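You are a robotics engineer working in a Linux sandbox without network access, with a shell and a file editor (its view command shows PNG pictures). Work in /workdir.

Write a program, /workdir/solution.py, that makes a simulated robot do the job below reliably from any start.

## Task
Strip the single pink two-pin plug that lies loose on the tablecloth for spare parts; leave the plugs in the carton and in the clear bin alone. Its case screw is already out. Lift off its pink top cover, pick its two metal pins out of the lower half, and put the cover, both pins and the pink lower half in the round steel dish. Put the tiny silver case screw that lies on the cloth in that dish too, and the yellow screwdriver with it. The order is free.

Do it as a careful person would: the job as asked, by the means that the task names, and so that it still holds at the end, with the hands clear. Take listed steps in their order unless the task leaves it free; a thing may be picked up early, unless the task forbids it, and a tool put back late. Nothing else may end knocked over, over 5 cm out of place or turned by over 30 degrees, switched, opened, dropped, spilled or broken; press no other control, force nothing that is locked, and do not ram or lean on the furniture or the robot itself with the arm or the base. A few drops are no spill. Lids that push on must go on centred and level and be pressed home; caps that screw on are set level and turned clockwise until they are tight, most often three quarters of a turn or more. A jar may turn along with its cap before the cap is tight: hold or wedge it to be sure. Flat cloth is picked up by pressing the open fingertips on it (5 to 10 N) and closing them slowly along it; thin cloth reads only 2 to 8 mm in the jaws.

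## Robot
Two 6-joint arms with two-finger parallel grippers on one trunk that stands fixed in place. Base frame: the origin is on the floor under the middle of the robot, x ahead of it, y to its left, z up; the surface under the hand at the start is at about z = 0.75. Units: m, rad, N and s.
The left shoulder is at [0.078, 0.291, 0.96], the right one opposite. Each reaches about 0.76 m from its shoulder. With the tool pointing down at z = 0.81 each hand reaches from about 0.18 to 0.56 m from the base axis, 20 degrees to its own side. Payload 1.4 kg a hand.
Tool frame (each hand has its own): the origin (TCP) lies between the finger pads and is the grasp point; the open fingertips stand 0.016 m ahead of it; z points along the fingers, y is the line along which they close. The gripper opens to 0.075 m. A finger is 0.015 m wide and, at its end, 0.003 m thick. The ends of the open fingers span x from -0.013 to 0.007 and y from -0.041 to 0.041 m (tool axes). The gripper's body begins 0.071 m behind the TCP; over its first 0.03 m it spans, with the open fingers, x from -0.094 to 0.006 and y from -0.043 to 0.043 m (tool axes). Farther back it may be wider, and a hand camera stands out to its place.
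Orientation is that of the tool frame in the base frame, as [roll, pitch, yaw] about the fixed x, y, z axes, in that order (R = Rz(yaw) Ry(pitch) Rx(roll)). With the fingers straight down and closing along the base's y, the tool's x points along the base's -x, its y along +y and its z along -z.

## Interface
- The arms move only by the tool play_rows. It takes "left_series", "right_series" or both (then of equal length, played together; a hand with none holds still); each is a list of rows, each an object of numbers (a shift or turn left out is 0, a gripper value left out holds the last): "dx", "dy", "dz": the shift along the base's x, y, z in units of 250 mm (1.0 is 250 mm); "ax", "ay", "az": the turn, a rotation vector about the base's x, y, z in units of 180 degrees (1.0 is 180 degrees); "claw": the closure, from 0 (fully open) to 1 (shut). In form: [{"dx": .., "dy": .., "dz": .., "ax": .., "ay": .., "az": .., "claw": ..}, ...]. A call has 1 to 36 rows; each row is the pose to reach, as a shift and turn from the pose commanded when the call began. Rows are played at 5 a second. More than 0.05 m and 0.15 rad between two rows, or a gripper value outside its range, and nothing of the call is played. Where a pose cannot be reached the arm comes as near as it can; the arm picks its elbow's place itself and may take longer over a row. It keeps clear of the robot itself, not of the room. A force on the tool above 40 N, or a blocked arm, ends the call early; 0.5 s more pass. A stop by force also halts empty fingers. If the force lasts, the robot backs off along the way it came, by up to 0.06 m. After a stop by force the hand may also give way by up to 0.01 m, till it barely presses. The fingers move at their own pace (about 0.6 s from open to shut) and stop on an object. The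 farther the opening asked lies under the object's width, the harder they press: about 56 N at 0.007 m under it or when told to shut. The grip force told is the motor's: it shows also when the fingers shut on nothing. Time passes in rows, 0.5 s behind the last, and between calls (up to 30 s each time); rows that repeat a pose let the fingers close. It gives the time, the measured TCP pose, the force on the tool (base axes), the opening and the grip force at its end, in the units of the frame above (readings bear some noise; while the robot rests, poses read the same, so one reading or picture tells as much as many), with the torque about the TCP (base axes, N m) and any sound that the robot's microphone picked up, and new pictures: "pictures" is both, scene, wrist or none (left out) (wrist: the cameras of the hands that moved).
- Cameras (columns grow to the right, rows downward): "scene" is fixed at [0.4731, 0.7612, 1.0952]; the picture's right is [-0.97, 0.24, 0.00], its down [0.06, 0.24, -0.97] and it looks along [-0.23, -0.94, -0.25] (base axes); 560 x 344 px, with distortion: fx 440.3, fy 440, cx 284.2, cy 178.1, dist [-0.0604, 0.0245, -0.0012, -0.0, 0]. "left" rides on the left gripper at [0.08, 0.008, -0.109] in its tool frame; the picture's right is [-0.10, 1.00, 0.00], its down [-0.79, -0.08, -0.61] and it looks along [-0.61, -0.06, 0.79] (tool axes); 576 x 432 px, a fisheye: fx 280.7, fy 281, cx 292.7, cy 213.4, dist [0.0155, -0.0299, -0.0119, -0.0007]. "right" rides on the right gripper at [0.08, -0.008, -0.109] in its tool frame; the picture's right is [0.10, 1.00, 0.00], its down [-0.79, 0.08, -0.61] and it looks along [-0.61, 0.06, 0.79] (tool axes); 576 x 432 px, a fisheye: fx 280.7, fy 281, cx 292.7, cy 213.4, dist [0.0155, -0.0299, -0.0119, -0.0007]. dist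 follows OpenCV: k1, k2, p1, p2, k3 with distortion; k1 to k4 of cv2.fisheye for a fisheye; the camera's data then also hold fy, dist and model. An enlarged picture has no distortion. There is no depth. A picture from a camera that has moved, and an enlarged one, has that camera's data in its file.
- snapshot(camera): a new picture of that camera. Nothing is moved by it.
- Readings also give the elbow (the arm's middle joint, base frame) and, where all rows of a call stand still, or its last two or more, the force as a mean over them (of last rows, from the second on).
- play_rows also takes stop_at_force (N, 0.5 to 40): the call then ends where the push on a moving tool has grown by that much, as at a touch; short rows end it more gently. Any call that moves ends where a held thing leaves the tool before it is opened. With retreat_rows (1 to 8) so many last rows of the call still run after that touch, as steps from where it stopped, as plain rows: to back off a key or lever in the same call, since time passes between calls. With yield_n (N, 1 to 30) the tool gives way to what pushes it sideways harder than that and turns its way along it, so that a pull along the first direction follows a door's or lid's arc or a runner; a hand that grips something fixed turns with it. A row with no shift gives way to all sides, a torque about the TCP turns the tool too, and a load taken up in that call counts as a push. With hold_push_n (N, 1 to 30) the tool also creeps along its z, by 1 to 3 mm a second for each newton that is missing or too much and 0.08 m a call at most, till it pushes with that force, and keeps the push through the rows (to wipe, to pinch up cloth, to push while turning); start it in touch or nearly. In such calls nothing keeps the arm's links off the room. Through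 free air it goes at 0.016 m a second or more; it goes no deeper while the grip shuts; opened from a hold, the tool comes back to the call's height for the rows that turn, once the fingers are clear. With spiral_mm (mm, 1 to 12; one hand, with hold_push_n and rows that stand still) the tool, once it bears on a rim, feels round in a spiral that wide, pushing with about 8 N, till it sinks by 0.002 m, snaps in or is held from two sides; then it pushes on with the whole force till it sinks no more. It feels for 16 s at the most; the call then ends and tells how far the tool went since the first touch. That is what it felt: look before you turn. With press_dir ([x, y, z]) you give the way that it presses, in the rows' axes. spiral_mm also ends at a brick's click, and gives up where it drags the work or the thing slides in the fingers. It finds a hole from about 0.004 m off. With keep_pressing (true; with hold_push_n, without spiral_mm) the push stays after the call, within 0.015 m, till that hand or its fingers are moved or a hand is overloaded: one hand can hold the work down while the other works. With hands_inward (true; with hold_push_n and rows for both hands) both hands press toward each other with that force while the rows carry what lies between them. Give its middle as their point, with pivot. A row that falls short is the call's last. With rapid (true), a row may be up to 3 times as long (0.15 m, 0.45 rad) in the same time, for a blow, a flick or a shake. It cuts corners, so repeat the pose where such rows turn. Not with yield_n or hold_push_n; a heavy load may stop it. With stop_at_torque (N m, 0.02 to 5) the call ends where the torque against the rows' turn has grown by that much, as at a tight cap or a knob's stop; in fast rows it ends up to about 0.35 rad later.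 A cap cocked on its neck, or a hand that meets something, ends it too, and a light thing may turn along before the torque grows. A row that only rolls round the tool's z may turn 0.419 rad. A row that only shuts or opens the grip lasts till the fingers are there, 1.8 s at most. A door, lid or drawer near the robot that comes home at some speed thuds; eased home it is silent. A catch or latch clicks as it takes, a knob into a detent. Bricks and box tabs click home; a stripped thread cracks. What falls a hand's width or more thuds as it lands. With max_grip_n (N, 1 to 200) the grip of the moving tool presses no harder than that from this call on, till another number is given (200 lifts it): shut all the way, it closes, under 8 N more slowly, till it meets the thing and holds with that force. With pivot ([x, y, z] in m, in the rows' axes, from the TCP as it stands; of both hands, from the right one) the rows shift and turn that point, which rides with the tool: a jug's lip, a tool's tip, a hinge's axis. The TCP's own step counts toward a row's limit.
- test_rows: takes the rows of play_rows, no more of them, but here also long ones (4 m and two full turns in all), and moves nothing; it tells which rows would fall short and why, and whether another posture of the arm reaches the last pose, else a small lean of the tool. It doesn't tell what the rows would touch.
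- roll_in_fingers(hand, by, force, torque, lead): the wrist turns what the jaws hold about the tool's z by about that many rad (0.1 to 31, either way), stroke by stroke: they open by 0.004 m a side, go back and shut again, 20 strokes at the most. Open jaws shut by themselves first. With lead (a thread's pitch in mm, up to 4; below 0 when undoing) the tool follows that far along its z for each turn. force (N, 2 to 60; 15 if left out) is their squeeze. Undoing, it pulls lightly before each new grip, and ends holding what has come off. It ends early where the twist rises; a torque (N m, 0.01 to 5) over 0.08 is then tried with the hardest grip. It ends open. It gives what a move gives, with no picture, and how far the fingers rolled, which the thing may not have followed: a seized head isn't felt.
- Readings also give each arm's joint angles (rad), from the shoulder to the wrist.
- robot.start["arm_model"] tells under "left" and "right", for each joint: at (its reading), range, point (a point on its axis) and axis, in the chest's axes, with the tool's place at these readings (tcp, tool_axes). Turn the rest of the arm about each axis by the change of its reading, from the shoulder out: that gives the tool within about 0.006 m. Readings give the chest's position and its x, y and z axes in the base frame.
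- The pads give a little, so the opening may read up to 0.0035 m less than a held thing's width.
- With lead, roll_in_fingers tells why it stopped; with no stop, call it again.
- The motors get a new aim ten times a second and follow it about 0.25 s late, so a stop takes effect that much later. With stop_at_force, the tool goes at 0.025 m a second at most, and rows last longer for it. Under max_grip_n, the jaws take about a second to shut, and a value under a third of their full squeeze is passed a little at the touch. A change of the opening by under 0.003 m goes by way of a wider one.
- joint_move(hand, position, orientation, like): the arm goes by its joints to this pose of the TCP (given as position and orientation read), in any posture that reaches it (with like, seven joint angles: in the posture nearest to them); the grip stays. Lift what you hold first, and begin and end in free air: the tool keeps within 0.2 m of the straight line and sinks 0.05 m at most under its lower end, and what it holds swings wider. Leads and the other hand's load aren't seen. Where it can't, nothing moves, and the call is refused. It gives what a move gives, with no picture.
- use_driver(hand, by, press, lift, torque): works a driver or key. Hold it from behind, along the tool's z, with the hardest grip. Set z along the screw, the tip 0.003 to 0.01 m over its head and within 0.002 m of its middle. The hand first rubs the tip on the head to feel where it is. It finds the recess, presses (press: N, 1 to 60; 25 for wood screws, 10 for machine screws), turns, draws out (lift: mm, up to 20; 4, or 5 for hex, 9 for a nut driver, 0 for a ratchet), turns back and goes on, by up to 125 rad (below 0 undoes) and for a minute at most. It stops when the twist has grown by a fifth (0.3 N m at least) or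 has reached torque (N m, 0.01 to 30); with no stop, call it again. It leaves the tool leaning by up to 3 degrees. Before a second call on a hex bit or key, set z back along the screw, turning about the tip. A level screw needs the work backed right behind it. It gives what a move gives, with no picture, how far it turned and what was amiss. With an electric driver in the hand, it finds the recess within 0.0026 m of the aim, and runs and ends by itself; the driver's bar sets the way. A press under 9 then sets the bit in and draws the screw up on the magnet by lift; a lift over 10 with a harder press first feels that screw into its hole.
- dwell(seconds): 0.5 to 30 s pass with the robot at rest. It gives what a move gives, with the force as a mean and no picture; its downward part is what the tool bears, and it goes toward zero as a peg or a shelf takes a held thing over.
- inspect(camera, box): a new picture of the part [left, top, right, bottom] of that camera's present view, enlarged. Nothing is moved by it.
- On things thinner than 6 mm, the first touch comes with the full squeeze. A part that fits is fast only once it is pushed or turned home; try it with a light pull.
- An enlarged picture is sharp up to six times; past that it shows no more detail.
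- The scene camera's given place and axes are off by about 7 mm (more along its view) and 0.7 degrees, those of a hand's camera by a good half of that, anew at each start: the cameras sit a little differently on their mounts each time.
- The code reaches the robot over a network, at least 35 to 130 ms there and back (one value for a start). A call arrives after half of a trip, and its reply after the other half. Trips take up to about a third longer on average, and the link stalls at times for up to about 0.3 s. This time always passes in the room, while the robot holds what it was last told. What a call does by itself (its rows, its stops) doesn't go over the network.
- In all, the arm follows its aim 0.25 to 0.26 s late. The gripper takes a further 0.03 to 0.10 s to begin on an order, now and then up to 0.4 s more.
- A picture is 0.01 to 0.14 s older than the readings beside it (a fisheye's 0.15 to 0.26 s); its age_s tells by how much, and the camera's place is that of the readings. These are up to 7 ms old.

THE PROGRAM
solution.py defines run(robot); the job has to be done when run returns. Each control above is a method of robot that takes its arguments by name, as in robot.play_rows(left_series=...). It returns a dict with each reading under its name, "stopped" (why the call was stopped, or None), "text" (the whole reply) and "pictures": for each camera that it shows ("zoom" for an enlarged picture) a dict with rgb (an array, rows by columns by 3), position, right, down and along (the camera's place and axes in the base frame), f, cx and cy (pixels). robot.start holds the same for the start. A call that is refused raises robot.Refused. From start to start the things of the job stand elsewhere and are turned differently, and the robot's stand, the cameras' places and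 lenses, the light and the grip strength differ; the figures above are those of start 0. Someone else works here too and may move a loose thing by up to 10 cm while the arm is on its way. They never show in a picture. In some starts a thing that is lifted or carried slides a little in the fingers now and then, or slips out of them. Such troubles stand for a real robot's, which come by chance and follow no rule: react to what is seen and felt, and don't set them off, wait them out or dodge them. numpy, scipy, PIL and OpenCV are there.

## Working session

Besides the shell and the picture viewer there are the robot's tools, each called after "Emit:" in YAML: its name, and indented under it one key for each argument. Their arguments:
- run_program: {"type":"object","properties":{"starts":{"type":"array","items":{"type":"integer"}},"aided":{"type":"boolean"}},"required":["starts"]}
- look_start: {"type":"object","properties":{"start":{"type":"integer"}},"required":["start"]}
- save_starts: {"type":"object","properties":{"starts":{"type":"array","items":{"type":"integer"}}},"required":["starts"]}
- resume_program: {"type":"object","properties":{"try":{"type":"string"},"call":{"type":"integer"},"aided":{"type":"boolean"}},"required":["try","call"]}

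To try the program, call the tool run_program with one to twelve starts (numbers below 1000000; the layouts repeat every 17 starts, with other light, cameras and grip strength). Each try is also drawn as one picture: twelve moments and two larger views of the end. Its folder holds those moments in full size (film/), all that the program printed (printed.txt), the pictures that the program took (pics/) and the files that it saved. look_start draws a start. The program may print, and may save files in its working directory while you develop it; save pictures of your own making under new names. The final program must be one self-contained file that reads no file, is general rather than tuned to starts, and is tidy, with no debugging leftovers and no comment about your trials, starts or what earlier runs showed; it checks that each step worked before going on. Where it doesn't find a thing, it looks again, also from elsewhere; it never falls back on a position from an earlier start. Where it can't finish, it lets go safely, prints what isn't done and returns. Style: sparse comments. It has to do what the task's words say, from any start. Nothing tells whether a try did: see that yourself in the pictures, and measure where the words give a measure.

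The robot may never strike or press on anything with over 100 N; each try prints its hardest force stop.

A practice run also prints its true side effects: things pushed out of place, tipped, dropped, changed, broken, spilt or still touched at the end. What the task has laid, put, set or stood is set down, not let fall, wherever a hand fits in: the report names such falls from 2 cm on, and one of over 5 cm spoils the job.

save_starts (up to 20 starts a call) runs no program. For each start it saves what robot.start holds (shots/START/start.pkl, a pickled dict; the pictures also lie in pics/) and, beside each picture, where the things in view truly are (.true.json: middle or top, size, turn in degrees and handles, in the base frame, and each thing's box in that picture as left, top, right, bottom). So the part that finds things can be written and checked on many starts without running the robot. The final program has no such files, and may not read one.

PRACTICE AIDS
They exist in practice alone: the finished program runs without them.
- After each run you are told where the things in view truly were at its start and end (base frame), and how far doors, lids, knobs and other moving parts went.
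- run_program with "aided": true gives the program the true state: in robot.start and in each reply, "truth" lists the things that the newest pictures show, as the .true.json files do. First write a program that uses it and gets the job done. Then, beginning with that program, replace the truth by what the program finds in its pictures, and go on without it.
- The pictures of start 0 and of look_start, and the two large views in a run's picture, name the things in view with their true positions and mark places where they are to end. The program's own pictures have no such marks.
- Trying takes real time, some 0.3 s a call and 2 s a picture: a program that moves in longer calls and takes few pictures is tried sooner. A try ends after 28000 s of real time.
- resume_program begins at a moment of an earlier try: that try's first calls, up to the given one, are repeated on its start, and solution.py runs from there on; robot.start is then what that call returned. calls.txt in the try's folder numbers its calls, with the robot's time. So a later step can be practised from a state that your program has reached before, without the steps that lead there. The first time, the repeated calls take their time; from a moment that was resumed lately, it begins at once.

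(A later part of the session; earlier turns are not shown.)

```bash
cd /workdir && ls && cat build.sh && wc -l src/*.py
```

```text
__pycache__
an1.py
an2.py
an3.py
ba.py
build.sh
dry.py
ds.py
e1.py
e10.py
e11.py
e2.py
e3.py
e4.py
e5.py
e5c.py
e6.py
e7.py
e8.py
e9.py
ed.py
events.py
exp.py
exp_core.py
exp_data.py
exp_self.py
exp_sys.py
exp_touch.py
fit.py
geo.py
good_020.py
kin.py
leads.py
lg.py
mont.py
moves.py
pics
pins.py
placed.py
pv.py
reach.py
replay.py
rp.py
runs
shots
sim.pkl
slam.py
slides.py
solution.py
src
src_020
start0
t1.py
t10.py
t11.py
t12.py
t2.py
t3.py
t4.py
t5.py
t6.py
t7.py
t8.py
t9.py
#!/bin/sh
# build.sh [1=dev looks] ["fault", ...]
cd /workdir && cat src/[a-z]_*.py src/dev_rec.py > solution.py && echo "DEV_LOOKS = ${1:-0}" >> solution.py && echo "DEV_FAULTS = [$2]" >> solution.py && python3 -m py_compile solution.py
  198 src/a_geometry.py
  221 src/b_arm.py
  195 src/c_cloth.py
  241 src/d_things.py
  113 src/dev_rec.py
  182 src/e_rig.py
  144 src/f_plan.py
  447 src/g_job.py
 1741 total
```

```bash
cd /workdir && cat src/g_job.py
```

```text
# What goes in the dish, in order: the places for each kind, along and across the screwdriver's lane.
SEATS = {'screw': [(0.006, 0.0)], 'pin': [(0.027, 0.011), (0.027, -0.011)],
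         'shell': [(-0.004, 0.032), (-0.004, -0.032)], 'screwdriver': [(0.0, 0.0)]}
NAMES = {'screw': ['the case screw'], 'pin': ['one pin', 'a second pin'],
         'shell': ['the cover', 'the lower half'], 'screwdriver': ['the screwdriver']}
SMALL = {'pin', 'screw'}
MIDDLE = np.array([0.4, 0.0, TABLE])
FAULTS = (Trouble, ValueError, cv2.error)


def count(things, kind):
    return sum((thing.kind == kind) * (1 + (thing.shape == 'plug')) for thing in things)


def well_seen(view, points, margin):
    """Which of the points the view shows from a good angle, with this much room about them."""
    d = (points - view.t) @ view.R
    seen = (view.slope(points) < 0.95) & (d[:, 2] > 0.7 * norm(d, axis=1))
    return np.all([seen & view.sees(points + margin * heading(a)) for a in np.arange(6.0)], 0)


class Job:
    def __init__(self, robot):
        self.rig = Rig(robot)
        self.dish, self.dish_lost = MIDDLE, True
        self.lane, self.held, self.fallen = 0.0, None, None
        self.lying, self.stored = [], []
        self.leads = dict.fromkeys(SEATS, MIDDLE)
        self.plug_odds = 1.15
        self.cover_lift = 0.0

    def on_cloth(self, p):
        """Whether places are on the open cloth and in reach, not in the dish or in a box."""
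        around = p[..., None, :] + grid(span(0.04, 0.01), span(0.04, 0.01), [0.0])
        from_dish = norm((p - self.dish)[..., :2], axis=-1)
        free = (on_map(self.rig.bare, around).mean(-1) > 0.4) | ((from_dish < 0.13) & (on_map(self.rig.table, p) > 0))
        return free & (from_dish > RIM_RADIUS) & (np.min([arm.radius(p) for arm in self.rig.arms], 0) < 0.67)

    def unseen(self, kinds):
        return {kind for kind in kinds if count(self.lying + self.stored, kind) < len(SEATS[kind])}

    def known(self, thing):
        return [old for old in self.lying if old.kind == thing.kind and norm(old.p - thing.p) < 0.012]

    def note(self, thing):
        """Keeps the newest sightings, no more of them than there are such things."""
        debug('noted', thing.shape, thing.p, round(np.degrees(thing.yaw)), round(thing.score, 2))
        self.lying = [old for old in self.lying if old not in self.known(thing)] + [thing]
        while count(self.lying + self.stored, thing.kind) > len(SEATS[thing.kind]):
            self.lying.remove(next(old for old in self.lying if old.kind == thing.kind))

    def hide_known(self, view):
        view.hide(dish_points(self.dish))
        for thing in self.lying + self.stored:
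            for points in thing.boxes(0.003) * (thing.kind not in SMALL):
                view.hide(points)
        return view

    # Moving about

    def rise(self, arm):
        p, R = arm.pose
        high = cruising(p, R, arm.load)
        return [(high, R)] if high[2] > p[2] + 0.006 else []

    def park(self, arm):
        rest = hand_pose(arm, *PARK)
        if norm(arm.pose[0] - rest[0]) > 0.03:
            self.rig.move(arm, *self.rise(arm), rest, speed=0.04)

    def travel(self, arm, p, R, dip=0.0):
        """Goes up and across to over the pose, and then down by the dip, with the other hand out of the way."""
        self.park(self.rig.other(arm))
        over = np.maximum(p, cruising(p, R, arm.load))
        self.rig.move(arm, *self.rise(arm), (over, R), (np.maximum(p, over - dip * UP), R))

    def look_over(self, point, twist=0.0):
        """Takes a picture from over the point; gives the arm that did, or None if neither gets there."""
        cluttered = point[0] > 0.3 and not on_map(self.rig.table, point + 0.07 * CIRCLE[:, 0]).all()
        plan = plan_look(self.rig.arms, point, CRUISE + (0.07 if cluttered else 0.002), twist)
        if plan is None:
            return None
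        arm, p, R = plan
        debug('look over', point, arm.name, p, np.degrees(angles_of(R)).round())
        arm.opening = FULL_OPEN
        self.travel(arm, p, R)
        self.rig.extend_map(self.rig.look(arm))
        return arm

    # Finding things

    def follow_dish(self, views, around=None, reach=0.14):
        """Finds the dish anew in the pictures, near its last place or the given one; False if they do not show it."""
        dish = find_dish(views, self.dish if around is None else around, reach)
        if dish is not None:
            for thing in self.stored:
                thing.p = thing.p + dish - self.dish
            self.dish, self.dish_lost = dish, False
        return dish is not None

    def seek_dish(self):
        places = MIDDLE + grid(span(0.15, 0.14), span(0.46, 0.15), [0.0])
        for place in [self.dish, *places[np.argsort(norm(places - self.dish, axis=1))]]:
            arm = self.look_over(place)
            if arm is not None and self.follow_dish([arm.wide], place):
                return
        raise Trouble('the dish is not to be found')

    def large_guesses(self, view, kind):
        return {'shell': find_shells, 'screwdriver': find_handles}[kind](view, self.on_cloth)

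    def confirm(self, arm, guess):
        """Notes what a close view shows of the guessed thing, and gives that."""
        if guess.kind in SMALL:
            seen = find_small(self.hide_known(self.rig.zoom(arm, guess.p + 0.005 * UP, 0.04)))
        elif guess.kind == 'shell':
            odds = 0 if count(self.stored, 'shell') else self.plug_odds
            seen = [fit_shell(self.rig.zoom(arm, guess.p + 0.6 * guess.height * UP, 0.045), guess, odds)]
        else:
            ends = (guess.p + side * 0.06 * heading(guess.yaw) + 0.0085 * UP for side in (1, -1))
            seen = [next(filter(None, (find_shaft(self.rig.zoom(arm, end, 0.04), guess) for end in ends)), None)]
        seen = [thing for thing in seen if thing is not None and self.on_cloth(thing.p)]
        for thing in seen:
            self.note(thing)
        return seen

    def note_large(self, arm):
        """Takes in the large things that the last look shows in new places."""
        for kind in ('shell', 'screwdriver'):
            if count(self.stored, kind) < len(SEATS[kind]):
                for guess in self.large_guesses(arm.wide, kind):
                    if not self.known(guess) and arm.wide.slope(guess.p) < 1.2:
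                        self.confirm(arm, guess)

    def scan(self, arm, cells, kinds):
        """Goes over what the last look shows of the cells, tile by tile; gives those that are dealt with."""
        todo, done, tried = well_seen(self.hide_known(arm.wide), cells, 0.012), np.zeros(len(cells), bool), []
        while todo.sum() > 3 and self.unseen(kinds):
            middle = cells[todo & (norm(cells - cells[todo][0], axis=1) < 0.11)].mean(0)
            tile = self.hide_known(self.rig.zoom(arm, middle, 0.1))
            seen = todo & well_seen(tile, cells, 0.012)
            for spot, whole in sharp_spots(tile):
                point, _, length, width = axis_of(points_of(tile, spot, TABLE + 0.005))
                new = all(thing.distance(point) > 0.006 for thing in self.lying + tried)
                if new and length < 0.045 and width < 0.03 and self.on_cloth(point) and self.unseen(kinds):
                    tried.append(Thing('upright screw', point, 0.0))
                    if not self.confirm(arm, tried[-1]) and not whole:
                        seen &= norm(cells - point, axis=1) > 0.025
            done |= seen
            todo &= ~seen & (norm(cells - middle, axis=1) > 0.04) & (norm(cells - cells[todo][0], axis=1) > 0.01)
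        return done

    def search(self, kinds, around, reach, twist=0.0):
        """Looks over the cloth, from the given point outwards, till the things of these kinds are found."""
        cells = grid(np.arange(0.12, 0.75, 0.015), span(0.7, 0.015), [TABLE])
        distance = norm((cells - around)[:, :2], axis=1)
        cells = cells[np.argsort(distance)[:(distance < reach).sum()]]
        while self.unseen(kinds):
            keep = self.on_cloth(cells) & (norm(cells - self.dish, axis=1) > RIM_RADIUS + 0.015)
            for thing in self.lying:
                keep &= thing.distance(cells) > 0.018
            cells = cells[keep]
            if not len(cells):
                break
            near = norm(cells - cells[0], axis=1)
            arm, done = self.look_over((cells[near < 0.09].mean(0) + cells[0]) / 2, twist), near < 0.03
            if arm is not None:
                self.note_large(arm)
                done |= self.scan(arm, cells, kinds) if self.unseen(kinds) & SMALL else well_seen(arm.wide, cells, 0.035)
            cells = cells[~done]
            if not len(cells):
                break

    def find(self, kind):
        """A thing of this kind on the cloth; None if there is none, or if the one that fell is in the dish."""
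        for reach, twist in ((0.25, 0.0), (0.3, 1.0), (0.8, -1.0)):
            if not count(self.lying, kind):
                self.search([kind], self.leads[kind], reach, twist)
            if self.fallen is not None and self.unseen([kind]) and norm((self.fallen.p - self.dish)[:2]) < RIM_RADIUS + 0.03:
                self.stored.append(self.fallen)
                self.fallen = None
        self.fallen = None if not self.unseen([kind]) else self.fallen
        found = [thing for thing in self.lying if thing.kind == kind]
        return found[-1] if found else None

    # Handling things

    def others(self, thing):
        return [other for other in self.lying + self.stored if other is not thing]

    def plan_take(self, thing):
        grip = plan_grip(self.rig.arms, thing, self.others(thing), self.dish)
        if grip is None:
            raise Trouble(f'the {thing.kind} is out of reach')
        return grip

    def approach(self, thing):
        """Hovers over the thing till a picture from there bears the plan out."""
        for _ in range(4):
            grip = self.plan_take(thing)
            arm = grip.arm
            arm.opening = FULL_OPEN
            self.travel(arm, grip.p, grip.R)
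            view = self.rig.look(arm)
            self.lying.remove(thing)
            self.leads[thing.kind] = thing.p
            self.follow_dish([view])
            self.note_large(arm)
            seen = self.known(thing) or [new for new in self.confirm(arm, thing) if new.kind == thing.kind]
            seen = [new for new in seen if new in self.lying]
            if not seen:
                raise Trouble(f'the {thing.kind} is not where it was')
            before, thing = thing, min(seen, key=lambda new: norm(new.p - thing.p))
            debug('seen', thing.shape, (thing.p - before.p) * 1000, round(np.degrees(wrap(thing.yaw - before.yaw))))
            if norm(thing.p - before.p) < 0.015:
                return thing, self.plan_take(thing)
        raise Trouble(f'there is no steady view of the {thing.kind}')

    def take(self, thing, grip):
        arm, rig = grip.arm, self.rig
        whole = thing.shape == 'plug'
        p, R = grip.p + whole * self.cover_lift * UP, grip.R
        arm.opening = grip.opening
        self.travel(arm, p, R)
        rig.move(arm, (p + 0.02 * UP, R), (p + 0.008 * UP, R), speed=0.012)
        rig.look(arm)
        rig.move(arm, (p + 0.002 * UP, R), speed=0.004)
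        self.lying.remove(thing)
        jump = 0.0
        for _ in range(3):
            if arm.opening == 0:
                rig.grip(arm, grip.opening)
            if not rig.settle(arm, p - 0.7 * jump * UP, 0.0007 if whole or thing.kind in SMALL else 0.001):
                arm.astray = True
                raise Trouble(f'the fingers do not get to the {thing.kind}')
            before = arm.pose[0]
            rig.grip(arm, 0.0, max_grip_n=GRIPS[thing.shape][-1])
            grip.p, grip.R = arm.pose
            jump = grip.p[2] - before[2]
            debug('closed', round(arm.width * 1000, 1), 'off', (grip.p - p) * 1000, arm.force)
            if not whole or abs(grip.p[2] - p[2]) < 0.0014:
                break
        if not arm.holding or abs(arm.width - grip.width + 0.001) > 0.004:
            self.plug_odds *= 0.85 if whole else 1
            raise Trouble(f'the fingers missed the {thing.kind}')
        arm.load, self.held = (thing.points(0.006) - grip.p) @ grip.R, (thing, grip)
        rig.move(arm, (grip.p + 0.02 * UP, grip.R), speed=0.008)
        rig.move(arm, *self.rise(arm), speed=0.015)
        debug('lifted', round(arm.width * 1000, 1))
        if not arm.holding:
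            raise Trouble(f'the {thing.kind} has left the fingers')
        if whole:
            lower, cover = (Thing('shell', thing.p, thing.yaw, base=TABLE + z) for z in (0, 0.008))
            if not stands_out(rig.look(arm), lower):
                self.cover_lift += 0.001
                raise Trouble('the lower half came up with the cover')
            self.lying.append(lower)
            self.plug_odds = 0.85
            arm.load, self.held = (cover.points(0.006) - grip.p) @ grip.R, (cover, grip)
        dev_look(self, arm, thing)

    def plan_into_dish(self, thing, grip):
        """The best way to set the held thing in the dish; None if the other arm had better take it over."""
        seats = self.dish + np.c_[SEATS[thing.kind], np.zeros(len(SEATS[thing.kind]))] @ turn(-self.lane * UP)
        for other in self.stored:
            if other.kind == thing.kind:
                seats = np.delete(seats, np.argmin(other.distance(seats)), 0)
        spots = grid(span(0.038, 0.002), span(0.038, 0.002), [FLOOR - TABLE])

        def spot_cost(points):
            middle = (points.min(1) + points.max(1))[:, :2] / 2
            cost = norm(middle[:, None] - seats[:, :2], axis=2).min(1) / 0.012
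            cost += np.maximum(norm(middle - self.dish[:2], axis=1) - 0.034, 0) / 0.001
            in_lane = np.maximum(0.016 - np.abs((points - self.dish) @ heading(self.lane + np.pi / 2)).min(1), 0)
            return cost + (thing.kind == 'shell') * in_lane / 0.005

        spots = self.dish + spots[norm(spots[:, :2], axis=1) < 0.038]
        place = plan_release(grip, thing, self.lying + self.stored, self.dish, spots, spot_cost)
        nearer = self.rig.other(grip.arm).radius(self.dish) < grip.arm.radius(self.dish) - 0.03
        return None if place is None or (place.cost > 13 and nearer) else place

    def choose_lane(self):
        """Keeps the line free along which the screwdriver is likely to be laid in the dish."""
        self.lane = self.nearer_arm().bearing(self.dish)
        for thing in [thing for thing in self.lying if thing.kind == 'screwdriver']:
            grip = plan_grip(self.rig.arms, thing, self.others(thing), self.dish)
            place = grip and self.plan_into_dish(thing, grip)
            if place is not None:
                self.lane = thing.carried(grip, place.p, place.R, FLOOR).yaw

    def nearer_arm(self):
        return min(self.rig.arms, key=lambda arm: arm.radius(self.dish))

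    def plan_onto_cloth(self, thing, grip, taker):
        """A place on the bare cloth from which the taker can well pick the thing up."""
        free = cv2.erode(self.rig.bare, disc(0.02 / CELL)) & (relief(self.lying, self.dish, 0.035) <= TABLE)
        spots = grid(np.arange(0.2, 0.55, 0.004), span(0.45, 0.004), [TABLE])
        spots = spots[(on_map(free, spots) > 0) & (taker.radius(spots) < 0.54) & (grip.arm.radius(spots) < 0.6)]

        def spot_cost(points):
            crowded = 5 * (on_map(free, points) == 0).mean(1) + 20 * (on_map(self.rig.table, points) == 0).any(1)
            held = points[:, :len(points[0]) // 2].mean(1)
            awkward = np.maximum(taker.radius(held) - 0.42, 0) / 0.04 + np.maximum(0.32 - held[:, 0], 0) / 0.03
            return crowded + awkward + norm(held - thing.p, axis=1) / 0.2

        return plan_release(grip, thing, self.lying + self.stored, self.dish, spots, spot_cost) if len(spots) else None

    def set_down(self, place, base):
        """Lowers the held thing from over the place and lets it go; gives it as it then lies."""
        (thing, grip), arm, rig = self.held, place.arm, self.rig
        rig.move(arm, (place.p + 0.012 * UP, place.R), speed=0.012)
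        rig.move(arm, (place.p + 0.003 * UP, place.R), speed=0.005)
        rig.settle(arm, place.p, 0.0012)
        debug('letting go', round(arm.width * 1000, 1), arm.force)
        if not arm.holding:
            raise Trouble(f'the {thing.kind} has left the fingers')
        p, R = arm.pose
        left = thing.carried(grip, p, R, base)
        (self.stored if base == FLOOR else self.lying).append(left)
        arm.load = self.held = None
        rig.grip(arm, arm.width + 0.009)
        rig.move(arm, (p + 0.015 * UP, R), speed=0.008)
        rig.move(arm, *self.rise(arm), speed=0.02)
        return left

    def set_on_cloth(self, taker):
        thing, grip = self.held
        for _ in range(3):
            dish, place = self.dish, self.plan_onto_cloth(thing, grip, taker) or grip
            self.travel(grip.arm, place.p, place.R)
            self.follow_dish([self.rig.look(grip.arm)])
            if norm(self.dish - dish) < 0.01:
                break
        dev_look(self, grip.arm, self.set_down(place, TABLE))

    def deliver(self):
        """Sets the held thing in the dish, or where the other arm can reach it."""
        thing, grip = self.held
        arm, rig = grip.arm, self.rig
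        for _ in range(4):
            dish, place = self.dish, self.plan_into_dish(thing, grip)
            if place is None:
                return self.set_on_cloth(self.nearer_arm())
            self.travel(arm, place.p, place.R, dip=0.024)
            if not self.follow_dish([rig.look(arm)]):
                self.travel(arm, arm.pose[0] + 0.07 * UP - 0.04 * heading(arm.bearing(dish)), place.R)
                if not self.follow_dish([rig.look(arm)]):
                    self.dish_lost = True
                    break
            elif norm(self.dish - dish) < 0.004:
                place.p = place.p + self.dish - dish
                return self.check_stored(arm, self.set_down(place, FLOOR))
        raise Trouble('the dish is not where it was')

    def check_stored(self, arm, thing):
        self.follow_dish([self.rig.look(arm)])
        if not lies_there(self.rig.zoom(arm, thing.p + 0.004 * UP, 0.04), thing, self.stored[:-1]):
            self.leads[thing.kind], self.fallen = thing.p, self.stored.pop()
            raise Trouble(f'the {thing.kind} is not to be seen in the dish')

    def recover(self):
        """Gets the hands empty and up; what they still hold is set down first."""
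        rig = self.rig
        for arm in rig.arms:
            if arm.load is not None and not arm.holding:
                thing, place = self.held[0], arm.pose[0]
                self.leads[thing.kind], self.fallen = place, Thing(thing.shape, place, thing.yaw, base=FLOOR)
                arm.load = self.held = None
            if arm.opening == 0 and arm.load is None:
                rig.grip(arm, max(arm.width, 0) + 0.012)
            rig.move(arm, *self.rise(arm), speed=0.015)
            if arm.astray:
                rig.regain(arm)
        if self.held is not None:
            self.set_on_cloth(self.held[1].arm)

    def put_away(self, kind):
        self.fallen = None
        for _ in range(4 * len(SEATS[kind]) + 6):
            try:
                self.recover()
                if self.dish_lost:
                    self.seek_dish()
                thing = self.find(kind) if count(self.stored, kind) < len(SEATS[kind]) else None
                if thing is None:
                    return
                self.take(*self.approach(thing))
                self.deliver()
            except FAULTS as fault:
                print(fault)

    def get_bearings(self):
        """Maps the cloth and finds the dish and the things."""
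        rig = self.rig
        if rig.table is None:
            rig.survey(SURVEY)
        if self.dish_lost and not self.follow_dish(rig.views[:8], reach=0.45):
            self.seek_dish()
        for kind in ('screwdriver', 'shell'):
            guesses = [guess for view in rig.views for guess in self.large_guesses(view, kind)]
            if guesses:
                self.leads[kind] = max(guesses, key=lambda guess: guess.score).p
            self.find(kind)
        places = {thing.kind: thing.p for thing in self.lying}
        self.leads.update(dict.fromkeys(SMALL, places.get('shell', MIDDLE)))
        self.search(SMALL, self.leads['pin'], 0.3)
        self.choose_lane()

    def withdraw(self):
        for arm in self.rig.arms:
            self.park(arm)

    def let_go(self):
        """The last resort: lowers what is still held straight down and opens the hand."""
        grip = self.held[1]
        p, R = grip.arm.pose
        heights = relief(self.lying + self.stored, self.dish, 0.005)
        p[2] = touch_height(heights, np.r_[grip.arm.load, hand_points(grip.opening)], p, R)
        self.set_down(Hold(0, grip.arm, p, R, grip.width, grip.opening), TABLE)

    def attempt(self, *steps):
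        for _ in range(3):
            try:
                for step in steps:
                    step()
                return True
            except FAULTS as fault:
                print(fault)
        return False

    def do(self):
        if self.attempt(self.recover, self.get_bearings):
            for kind in SEATS:
                self.put_away(kind)
        if not self.attempt(self.recover, self.withdraw) and self.held is not None:
            self.attempt(self.let_go)
            self.attempt(self.recover, self.withdraw)

    def report(self):
        missing = [name for kind, names in NAMES.items() for name in names[count(self.stored, kind):]]
        return 'Not in the dish: ' + ', '.join(missing) if missing else 'Everything is in the dish.'


def run(robot):
    job = Job(robot)
    job.do()
    print(job.report())
```

```bash
cd /workdir && cat src/a_geometry.py src/b_arm.py
```

```text
"""Strips the loose plug and puts its parts, its screw and the screwdriver in the steel dish.

The arms' readings are only roughly true, so every hand picture is located on a map of the
tablecloth's pattern. Things and fingertips are measured in that map's frame.
"""
import copy

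import cv2
import numpy as np
from scipy.optimize import least_squares, minimize
from scipy.spatial.transform import Rotation

TABLE = 0.75
UP = np.array([0.0, 0.0, 1.0])
norm = np.linalg.norm


class Trouble(Exception):
    """A step did not work."""


def turn(vector):
    return Rotation.from_rotvec(vector).as_matrix()


def turn_between(a, b):
    """The rotation vector that takes the axes a to the axes b."""
    return Rotation.from_matrix(b @ np.swapaxes(a, -1, -2)).as_rotvec()


def apply(R, v):
    return (R @ np.asarray(v)[..., None])[..., 0]


def wrap(angle):
    return (angle + np.pi) % (2 * np.pi) - np.pi


def heading(yaw):
    return np.stack([np.cos(yaw), np.sin(yaw), np.zeros_like(yaw)], -1)


def attitude(yaw, pitch=0.0, roll=0.0):
    """Tool axes with the fingers down; a positive pitch leans the fingertips out along the yaw."""
    angles = np.stack(np.broadcast_arrays(yaw, -np.asarray(pitch), roll), -1)
    return Rotation.from_euler('ZYX', angles).as_matrix() * [-1, 1, -1]


def angles_of(R):
    return Rotation.from_matrix(R * [-1, 1, -1]).as_euler('ZYX') * [1, -1, 1]


def blur(image, sigma):
    return cv2.GaussianBlur(image, (0, 0), sigma)


def disc(radius):
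    size = 2 * int(round(radius)) + 1
    return cv2.getStructuringElement(cv2.MORPH_ELLIPSE, (size, size))


def sample(image, u, mode=cv2.INTER_LINEAR):
    """The image's values at the pixels u; 0 outside it."""
    flat = np.clip(np.reshape(u, (-1, 2)), -9, 9999).astype(np.float32)
    rows = np.resize(flat, (len(flat) // 1024 + 1, 1024, 2))
    values = cv2.remap(image, rows, None, mode).reshape(-1, *image.shape[2:])
    return values[:len(flat)].reshape(np.shape(u)[:-1] + image.shape[2:])


def grid(*axes):
    return np.stack(np.meshgrid(*axes, indexing='ij'), -1).reshape(-1, len(axes))


def span(half, step):
    return np.arange(-int(half / step), int(half / step) + 1) * step


def trace(corners, step):
    """A line through the corners, cut into short pieces, each given by its two ends."""
    corners = np.asarray(corners, float)
    runs = [np.linspace(a, b, int(norm(b - a) / step) + 2) for a, b in zip(corners, corners[1:])]
    return np.concatenate([np.stack([run[:-1], run[1:]], 1) for run in runs])


def best_of(score, guesses, steps, soft, keep=4):
    """Climbs score(parameters, softness) from the best few guesses; gives the top and its parameters."""
    first = np.concatenate([score(part, soft) for part in np.array_split(guesses, len(guesses) // 1500 + 1)])
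    around, tops = grid(*[(0, -1, 1)] * len(steps)) * steps, []
    for _ in range(keep):
        x = guesses[np.argmax(first)]
        first[(np.abs(guesses - x) < 2.5 * np.asarray(steps)).all(1)] = -np.inf
        for size, softness in ((0.5, soft), (0.25, soft / 2), (0.12, 1), (0.05, 1)):
            for _ in range(6):
                values = score(x + size * around, softness)
                x = x + size * around[np.argmax(values)]
                if np.argmax(values) == 0:
                    break
        tops.append((values.max(), x))
    return max(tops, key=lambda top: top[0])


class View:
    """A picture with its camera's place t and axes R."""

    def __init__(self, picture):
        self.rgb = np.asarray(picture['rgb'])
        self.focal = np.array([picture['f'], picture.get('fy', picture['f'])])
        self.centre = np.array([picture['cx'], picture['cy']])
        self.size = np.array(self.rgb.shape[1::-1])
        self.dist = np.array(picture['dist']) if picture.get('model') == 'fisheye' else None
        axes = np.stack([picture['right'], picture['down'], picture['along']], 1)
        self.R = Rotation.from_matrix(axes).as_matrix()
        self.t = np.array(picture['position'], float)
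        self.clear = np.ones(self.rgb.shape[:2], np.uint8)
        self.cache = {}

    def bent(self, angle):
        a2, k = angle * angle, self.dist
        return angle * (1 + a2 * (k[0] + a2 * (k[1] + a2 * (k[2] + a2 * k[3]))))

    def pixels(self, d):
        """Pixels of points given in the camera's axes."""
        if self.dist is None:
            return self.centre + self.focal * d[..., :2] / np.maximum(d[..., 2:], 1e-3)
        r = np.hypot(d[..., 0], d[..., 1]) + 1e-12
        angle = np.arctan2(r, d[..., 2])
        scale = np.where(angle < 1.3, self.bent(angle), 3.0) / r
        return self.centre + self.focal * d[..., :2] * scale[..., None]

    def rays(self, u):
        a = (np.asarray(u, float) - self.centre) / self.focal
        r = norm(a, axis=-1, keepdims=True) + 1e-12
        angle = np.arctan(r) if self.dist is None else r
        for _ in range(0 if self.dist is None else 10):
            angle = np.minimum(angle + r - self.bent(angle), 1.35)
        return np.concatenate([a / r * np.sin(angle), np.cos(angle)], -1)

    def project(self, points):
        return self.pixels((np.asarray(points) - self.t) @ self.R)

    def ground(self, u, z=TABLE):
        d = self.rays(u) @ self.R.T
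        return self.t + d * (z - self.t[2]) / np.minimum(d[..., 2:], -1e-3)

    def sees(self, points, margin=0):
        u = self.project(np.reshape(points, (-1, 3)))
        inside = ((u >= margin) & (u < self.size - 1 - margin)).all(1)
        return inside & (sample(self.clear, u, cv2.INTER_NEAREST) > 0)

    def hide(self, points):
        """Marks what the hull of the points covers as not to be looked at."""
        d = (points - self.t) @ self.R
        u = self.pixels(d[d[:, 2] > 0.3 * norm(d, axis=1)])
        if len(u):
            cv2.fillConvexPoly(self.clear, cv2.convexHull(np.round(u).astype(np.int32)), 0)

    def per_metre(self, point):
        """Pixels to a metre of level ground at the point."""
        u = self.project(point + np.array([(0, 0, 0), (1e-3, 0, 0), (0, 1e-3, 0)]))
        return 1e3 * np.sqrt(abs(np.linalg.det(u[1:] - u[0])))

    def slope(self, points):
        """The tangent of the angle between the upright and the line of sight to the points."""
        return norm((points - self.t)[..., :2], axis=-1) / (self.t[2] - TABLE)

    def from_above(self, middle, half, per_metre):
        """The square about the middle as it would look with the camera turned straight down."""
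        view, size = copy.copy(self), int(2 * half * per_metre)
        view.R, view.dist, view.cache, view.size = np.diag([1.0, -1, -1]), None, {}, np.array([size, size])
        view.focal = np.full(2, (self.t[2] - middle[2]) * per_metre)
        view.centre = size / 2 - (middle - self.t)[:2] * [1, -1] * per_metre
        offsets = (np.dstack(np.meshgrid(range(size), range(size))) - size / 2) * [1, -1] / per_metre
        u = self.project(middle + np.dstack([offsets, np.zeros((size, size))]))
        view.rgb = sample(self.rgb, np.clip(u, 0, self.size - 1), cv2.INTER_CUBIC)
        view.clear = sample(self.clear, u, cv2.INTER_NEAREST)
        return view

    def sharpness(self):
        """How much steeper than a blurred edge each pixel is, and its direction as a doubled angle."""
        if 'sharpness' not in self.cache:
            light = np.sqrt(self.rgb.astype(np.float32) + 8)
            fine, broad = (np.stack([cv2.Sobel(blur(light, sigma), -1, *d) / 8 for d in ((1, 0), (0, 1))])
                           for sigma in (0.8, 2.2))
            steep, (gx, gy) = np.sqrt((fine * fine).sum((0, 3))) + 1e-6, fine
            direction = np.dstack([(gx * gx - gy * gy).sum(2), (2 * gx * gy).sum(2)]) / steep[..., None] ** 2
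            self.cache['sharpness'] = np.maximum(steep - 1.1 * np.sqrt((broad * broad).sum((0, 3))), 0), direction
        return self.cache['sharpness']

    def edge_match(self, u, soft):
        """For pieces of line, given by their ends' pixels: how well each lies along a sharp edge."""
        if soft not in self.cache:
            sharp, direction = self.sharpness()
            self.cache[soft] = blur(direction * (self.clear * sharp / (sharp + 0.08))[..., None], 0.8 * soft)
        dx, dy = np.moveaxis(u[..., 1, :] - u[..., 0, :], -1, 0)
        edge = sample(self.cache[soft], (u[..., 0, :] + u[..., 1, :]) / 2)
        return (edge[..., 0] * (dy * dy - dx * dx) - edge[..., 1] * 2 * dx * dy) / (dx * dx + dy * dy + 1e-9)


JOINTS = [0, 1, 3, 4, 5, 6]
FULL_OPEN = 0.075
TIP = np.array([-0.001, 0.0, 0.016])
# Error model: joint offsets, sag per N m, turn and shift of the shoulder and of the camera's mount.
ERROR_MEAN = np.r_[0, 0.012, 0, 0, 0, 0, 0, 0.0005, 0.0005, 0.008, 0.04, 0,
                   0, -0.018, 0, 0, 0, 0, np.zeros(6)]
ERROR_SPREAD = np.r_[0.02, 0.01, 0.01, 0.05, 0.02, 0.05, 1e-6, 0.001, 0.001, 0.01, 0.015, 1e-6,
                     0.01, 0.01, 0.01, 0.002, 0.002, 0.003, [0.008] * 3, [0.005] * 3]
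LINK_MASS = np.array([0, 1.3, 1.0, 0.45, 0.4, 0.6])
# A finger's height above its end, front, back and thickness; and its outline as the hand's camera sees it.
FINGER = np.array([(0, 5.5, -5, 3), (13.5, 7, -17.5, 5), (25, 8.5, -25, 7), (48, 11, -42, 18),
                   (64, 11, -90, 26), (87, 11, -90, 26)]) * 1e-3
FINGER_EDGES = trace(np.array([(-24.6, 0, -26.3), (-17.2, 0, -14.8), (-4.8, 0, -1.3), (5.5, 0, -1.3),
                               (5.5, 2.9, -0.5), (8.5, 4.8, -25.3)]) * 1e-3, 0.001)


class Arm:
    """One arm's kinematics. Its poses are those of the point midway between the fingertips' ends."""

    def __init__(self, start, name):
        self.name, self.side = name, 1 if name == 'left' else -1
        model, chest = start['arm_model'][name], np.array(start['chest axes']).T
        self.zero = np.array(model['at'])[JOINTS]
        self.limits = np.array(model['range'])[JOINTS].T
        self.points = np.array(model['point'])[JOINTS] @ chest.T + start['chest position']
        self.axes = np.array(model['axis'])[JOINTS] @ chest.T
        self.axes /= norm(self.axes, axis=1, keepdims=True)
        self.tcp = chest @ model['tcp'] + start['chest position']
        self.tool = Rotation.from_matrix(chest @ np.array(model['tool_axes']).T).as_matrix()
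        self.shoulder = self.points[0]
        self.errors = ERROR_MEAN.copy()
        self.drift = np.eye(3), np.zeros(3)
        self.sightings = []
        self.read(start)
        self.aim = self.q.copy()
        self.opening, self.least_room = FULL_OPEN, 0.25
        self.measured = self.astray = False
        self.wide = self.load = None
        p, R = self.chain(self.q)[:2]
        view = View(start['pictures'][name])
        self.mount = R.T @ view.R, R.T @ (view.t - p)
        self.tip_in_camera = self.mount[0].T @ (TIP - self.mount[1])

    def read(self, reply):
        p = np.array(reply[self.name + '_position'])
        R = Rotation.from_euler('xyz', reply[self.name + '_orientation']).as_matrix()
        seed = np.array(reply[self.name + '_joint angles'])[JOINTS]
        self.q = self.solve(p, R, seed, self.chain, margin=-0.05)[0]
        self.width = reply[self.name + '_gripper_width']
        self.force = np.array(reply.get(self.name + '_mean force', reply[self.name + '_force']))

    def chain(self, q):
        """The tool's pose as the motors reckon it, and the joints' points and axes."""
        R, t = np.broadcast_to(np.eye(3), q.shape[:-1] + (3, 3)), 0.0
        points, axes = [], []
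        for i, (point, axis) in enumerate(zip(self.points, self.axes)):
            points.append(R @ point + t)
            axes.append(R @ axis)
            R = R @ turn((q[..., i, None] - self.zero[i]) * axis)
            t = points[-1] - R @ point
        return R @ self.tcp + t, R @ self.tool, np.stack(points, -2), np.stack(axes, -2)

    def gravity(self, q):
        _, R, points, axes = self.chain(q)
        ends = np.concatenate([points[..., 1:, :], points[..., 5:, :] + 0.08 * R[..., None, :, 2]], -2)
        lever = (points + ends)[..., None, :, :] / 2 - points[..., :, None, :]
        moment = (np.triu(np.ones((6, 6)))[..., None] * LINK_MASS[:, None] * lever).sum(-2)
        return (np.cross(moment, -9.81 * UP) * axes).sum(-1)

    def modelled_camera(self, q, e):
        p, R, points, axes = self.chain(q + e[:6] + e[6:12] * self.gravity(q))
        lean = turn(e[12:15])
        p, R = self.shoulder + e[15:18] + (p - self.shoulder) @ lean.T, lean @ R
        return p + R @ (self.mount[1] + e[21:24]), R @ self.mount[0] @ turn(e[18:21]), points, axes

    def camera(self, q):
        t, R, points, axes = self.modelled_camera(q, self.errors)
        return t + self.drift[1], self.drift[0] @ R, points, axes

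    def tip(self, q):
        t, R, points, axes = self.camera(q)
        return t + R @ self.tip_in_camera, R @ self.mount[0].T, points, axes

    @property
    def pose(self):
        return self.tip(self.q)[:2]

    @property
    def holding(self):
        return self.opening == 0 and self.width > 0.0007

    @staticmethod
    def jacobian(p, points, axes):
        return np.swapaxes(np.concatenate([np.cross(axes, p[..., None, :] - points), axes], -1), -1, -2)

    def solve(self, p, R, q, forward, margin):
        for _ in range(16):
            at, axes_at, points, axes = forward(q)
            error = np.concatenate([p - at, 0.3 * turn_between(axes_at, R)], -1)
            if np.abs(error).max() < 1e-5:
                break
            J = self.jacobian(at, points, axes) * np.r_[1, 1, 1, 0.3, 0.3, 0.3][:, None]
            Jt = np.swapaxes(J, -1, -2)
            step = np.linalg.solve(Jt @ J + 1e-5 * np.eye(6), Jt @ error[..., None])[..., 0]
            step /= np.maximum(1, np.abs(step).max(-1, keepdims=True) / 0.4)
            q = np.clip(q + step, self.limits[0] + margin, self.limits[1] - margin)
        return q, np.abs(error).max(-1) < 3e-4

    def bearing(self, p):
        return np.arctan2(p[..., 1] - self.shoulder[1], p[..., 0] - self.shoulder[0])

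    def radius(self, p):
        return norm(np.asarray(p)[..., :2] - self.shoulder[:2], axis=-1)

    def reach(self, p, R):
        """Joint angles for these fingertip poses, and the room left there: 1 is ample, under 0 is out of reach."""
        bearing = self.bearing(p)
        twist = wrap(angles_of(R)[..., 0] - bearing)
        seed = np.stack(np.broadcast_arrays(bearing * self.axes[0, 2], 0.8, 1.3, 1.0, 1.57,
                                            twist * self.axes[5, 2] / abs(self.axes[5, 2])), -1)
        q, ok = self.solve(p, R, seed, self.tip, margin=0.02)
        wrist = self.chain(q)[2][..., 3, :]
        trunk = np.interp(np.abs(wrist[..., 1]), (0.1, 0.15, 0.2, 0.25), (0.26, 0.235, 0.235, 0.1))
        to_limits = np.minimum(q - self.limits[0], self.limits[1] - q).min(-1)
        room = np.min([(wrist[..., 0] - trunk) / 0.04, (q[..., 2] - 0.3) / 0.5, (2.6 - q[..., 2]) / 0.3,
                       (self.radius(p) - 0.15) / 0.06, (q[..., 3] - 0.1) / 0.1, (to_limits - 0.02) / 0.16], 0)
        return q, np.where(ok, np.minimum(room, 1), -1)

    def misfit(self, e, gauge=lambda t, R: (t, R)):
        """How far the error model e is from where the camera was seen to be, and from the usual."""
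        q, t, R = (np.array(x) for x in zip(*self.sightings))
        t, R = gauge(t, R)
        t0, R0 = self.modelled_camera(q, e)[:2]
        return np.r_[(t - t0).ravel() / 0.0005, turn_between(R0, R).ravel() / 0.002,
                     (e - ERROR_MEAN) / ERROR_SPREAD]

    def learn(self, view):
        self.sightings = self.sightings[:8] + self.sightings[8:][-25:] + [(self.q, view.t, view.R)]
        self.errors = least_squares(self.misfit, self.errors, x_scale=ERROR_SPREAD, loss='soft_l1',
                                    f_scale=2, max_nfev=5).x
        t, R = self.modelled_camera(self.q, self.errors)[:2]
        self.drift = view.R @ R.T, view.t - t

    def path(self, poses, speed):
        """Joint aims, one a row, that lead through the poses in arcs about the shoulder, kept within reach."""
        def polar(p, R):
            yaw, pitch, roll = angles_of(R)
            return np.r_[self.radius(p), self.bearing(p), p[2], wrap(yaw - self.bearing(p)), pitch, roll]

        at, stations = polar(*self.pose), []
        for pose in poses:
            to = polar(*pose)
            d = to - at
            n = int(max(norm(d[:3] * [1, max(at[0], to[0]), 1]) / speed,
                        norm([d[1] + d[3], d[4], d[5]]) / min(0.11, 5 * speed))) + 1
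            stations.extend(at + d * np.arange(1, n + 1)[:, None] / n)
            at = to
        aims = [self.aim]
        for r, bearing, z, twist, pitch, roll in stations:
            for detours in (np.zeros(1), span(0.1, 0.003)):
                p = self.shoulder * [1, 1, 0] + (r + detours)[:, None] * heading(bearing) + z * UP
                q, room = self.reach(p, np.tile(attitude(twist + bearing, pitch, roll), (len(p), 1, 1)))
                if room.max() > 0.1:
                    break
            q = q[np.argmin(np.abs(detours) + 0.05 * (room <= 0.1) + 0.1 * (room < 0))]
            (p0, p1), (R0, R1) = self.chain(np.array([aims[-1], q]))[:2]
            if norm(p1 - p0) > 0.2:
                raise Trouble(f'the {self.name} arm cannot go there')
            n = int(max(norm(p1 - p0) / 0.046, norm(turn_between(R0, R1)) / 0.135)) + 1
            aims.extend(np.linspace(aims[-1], q, n + 1)[1:])
        return aims[1:]

    def lead(self):
        """How far the commanded place lies from where the tool has got to."""
        return self.chain(self.aim)[0] - self.chain(self.q)[0]

    def shifted_aim(self, shift):
        p, R = self.chain(self.aim)[:2]
        return self.solve(p + shift, R, self.aim, self.chain, margin=0.005)[0]

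    def rows(self, aims, opening):
        p0, R0 = self.chain(self.aim)[:2]
        p, R = self.chain(np.array(aims))[:2]
        values = np.c_[(p - p0) / 0.25, turn_between(R0, R) / np.pi]
        rows = [dict(zip(('dx', 'dy', 'dz', 'ax', 'ay', 'az'), map(float, v))) for v in values]
        return [dict(row, claw=float(1 - opening / FULL_OPEN)) for row in rows]

    def measure_fingers(self, views):
        """Finds the open fingertips in enlarged pictures of each, which shows how the camera sits."""
        ahead = self.tip_in_camera / norm(self.tip_in_camera)
        lines = [(FINGER_EDGES + [0, FULL_OPEN / 2, 0]) * [1, s, 1] @ self.mount[0] for s in (-1, 1)]

        def tips(x):
            return self.tip_in_camera + x[..., :3] * [1, 1, 0] + x[..., 2:3] * ahead

        def score(x, soft):
            spin = turn(-x[:, 3:] * ahead)[:, None]
            return np.mean([view.edge_match(view.pixels(line @ spin + tips(x)[:, None, None]), soft).mean(1)
                            for view, line in zip(views, lines)], 0)

        guesses = grid(span(0.014, 0.0008), span(0.014, 0.0008), span(0.016, 0.003), [0.0])
        top, x = best_of(score, guesses, [0.0008, 0.0008, 0.003, 0.01], 5)
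        debug('fingers', self.name, round(top, 2), x * 1000)
        if top > 0.25:
            self.tip_in_camera, self.measured = tips(x), True


def finger_points(heights, side, opening):
    """Points on a finger at these heights above its end, in the fingertip frame."""
    front, back, thick = (np.interp(heights, FINGER[:, 0], column) for column in FINGER[:, 1:].T)
    return np.concatenate([np.c_[x, side * (opening / 2 + y), -np.asarray(heights)]
                           for x in (front, (front + back) / 2, back) for y in (0 * thick, thick)])


def hand_points(opening):
    heights = np.r_[np.arange(0, 0.048, 0.004), 0.055, 0.064]
    body = grid((0.008, -0.04, -0.094), (-0.045, 0, 0.045), [-0.087])
    camera = grid((0.055, 0.1), (-0.03, 0.03), [-0.105])
    return np.r_[finger_points(heights, -1, opening), finger_points(heights, 1, opening), body, camera]
```

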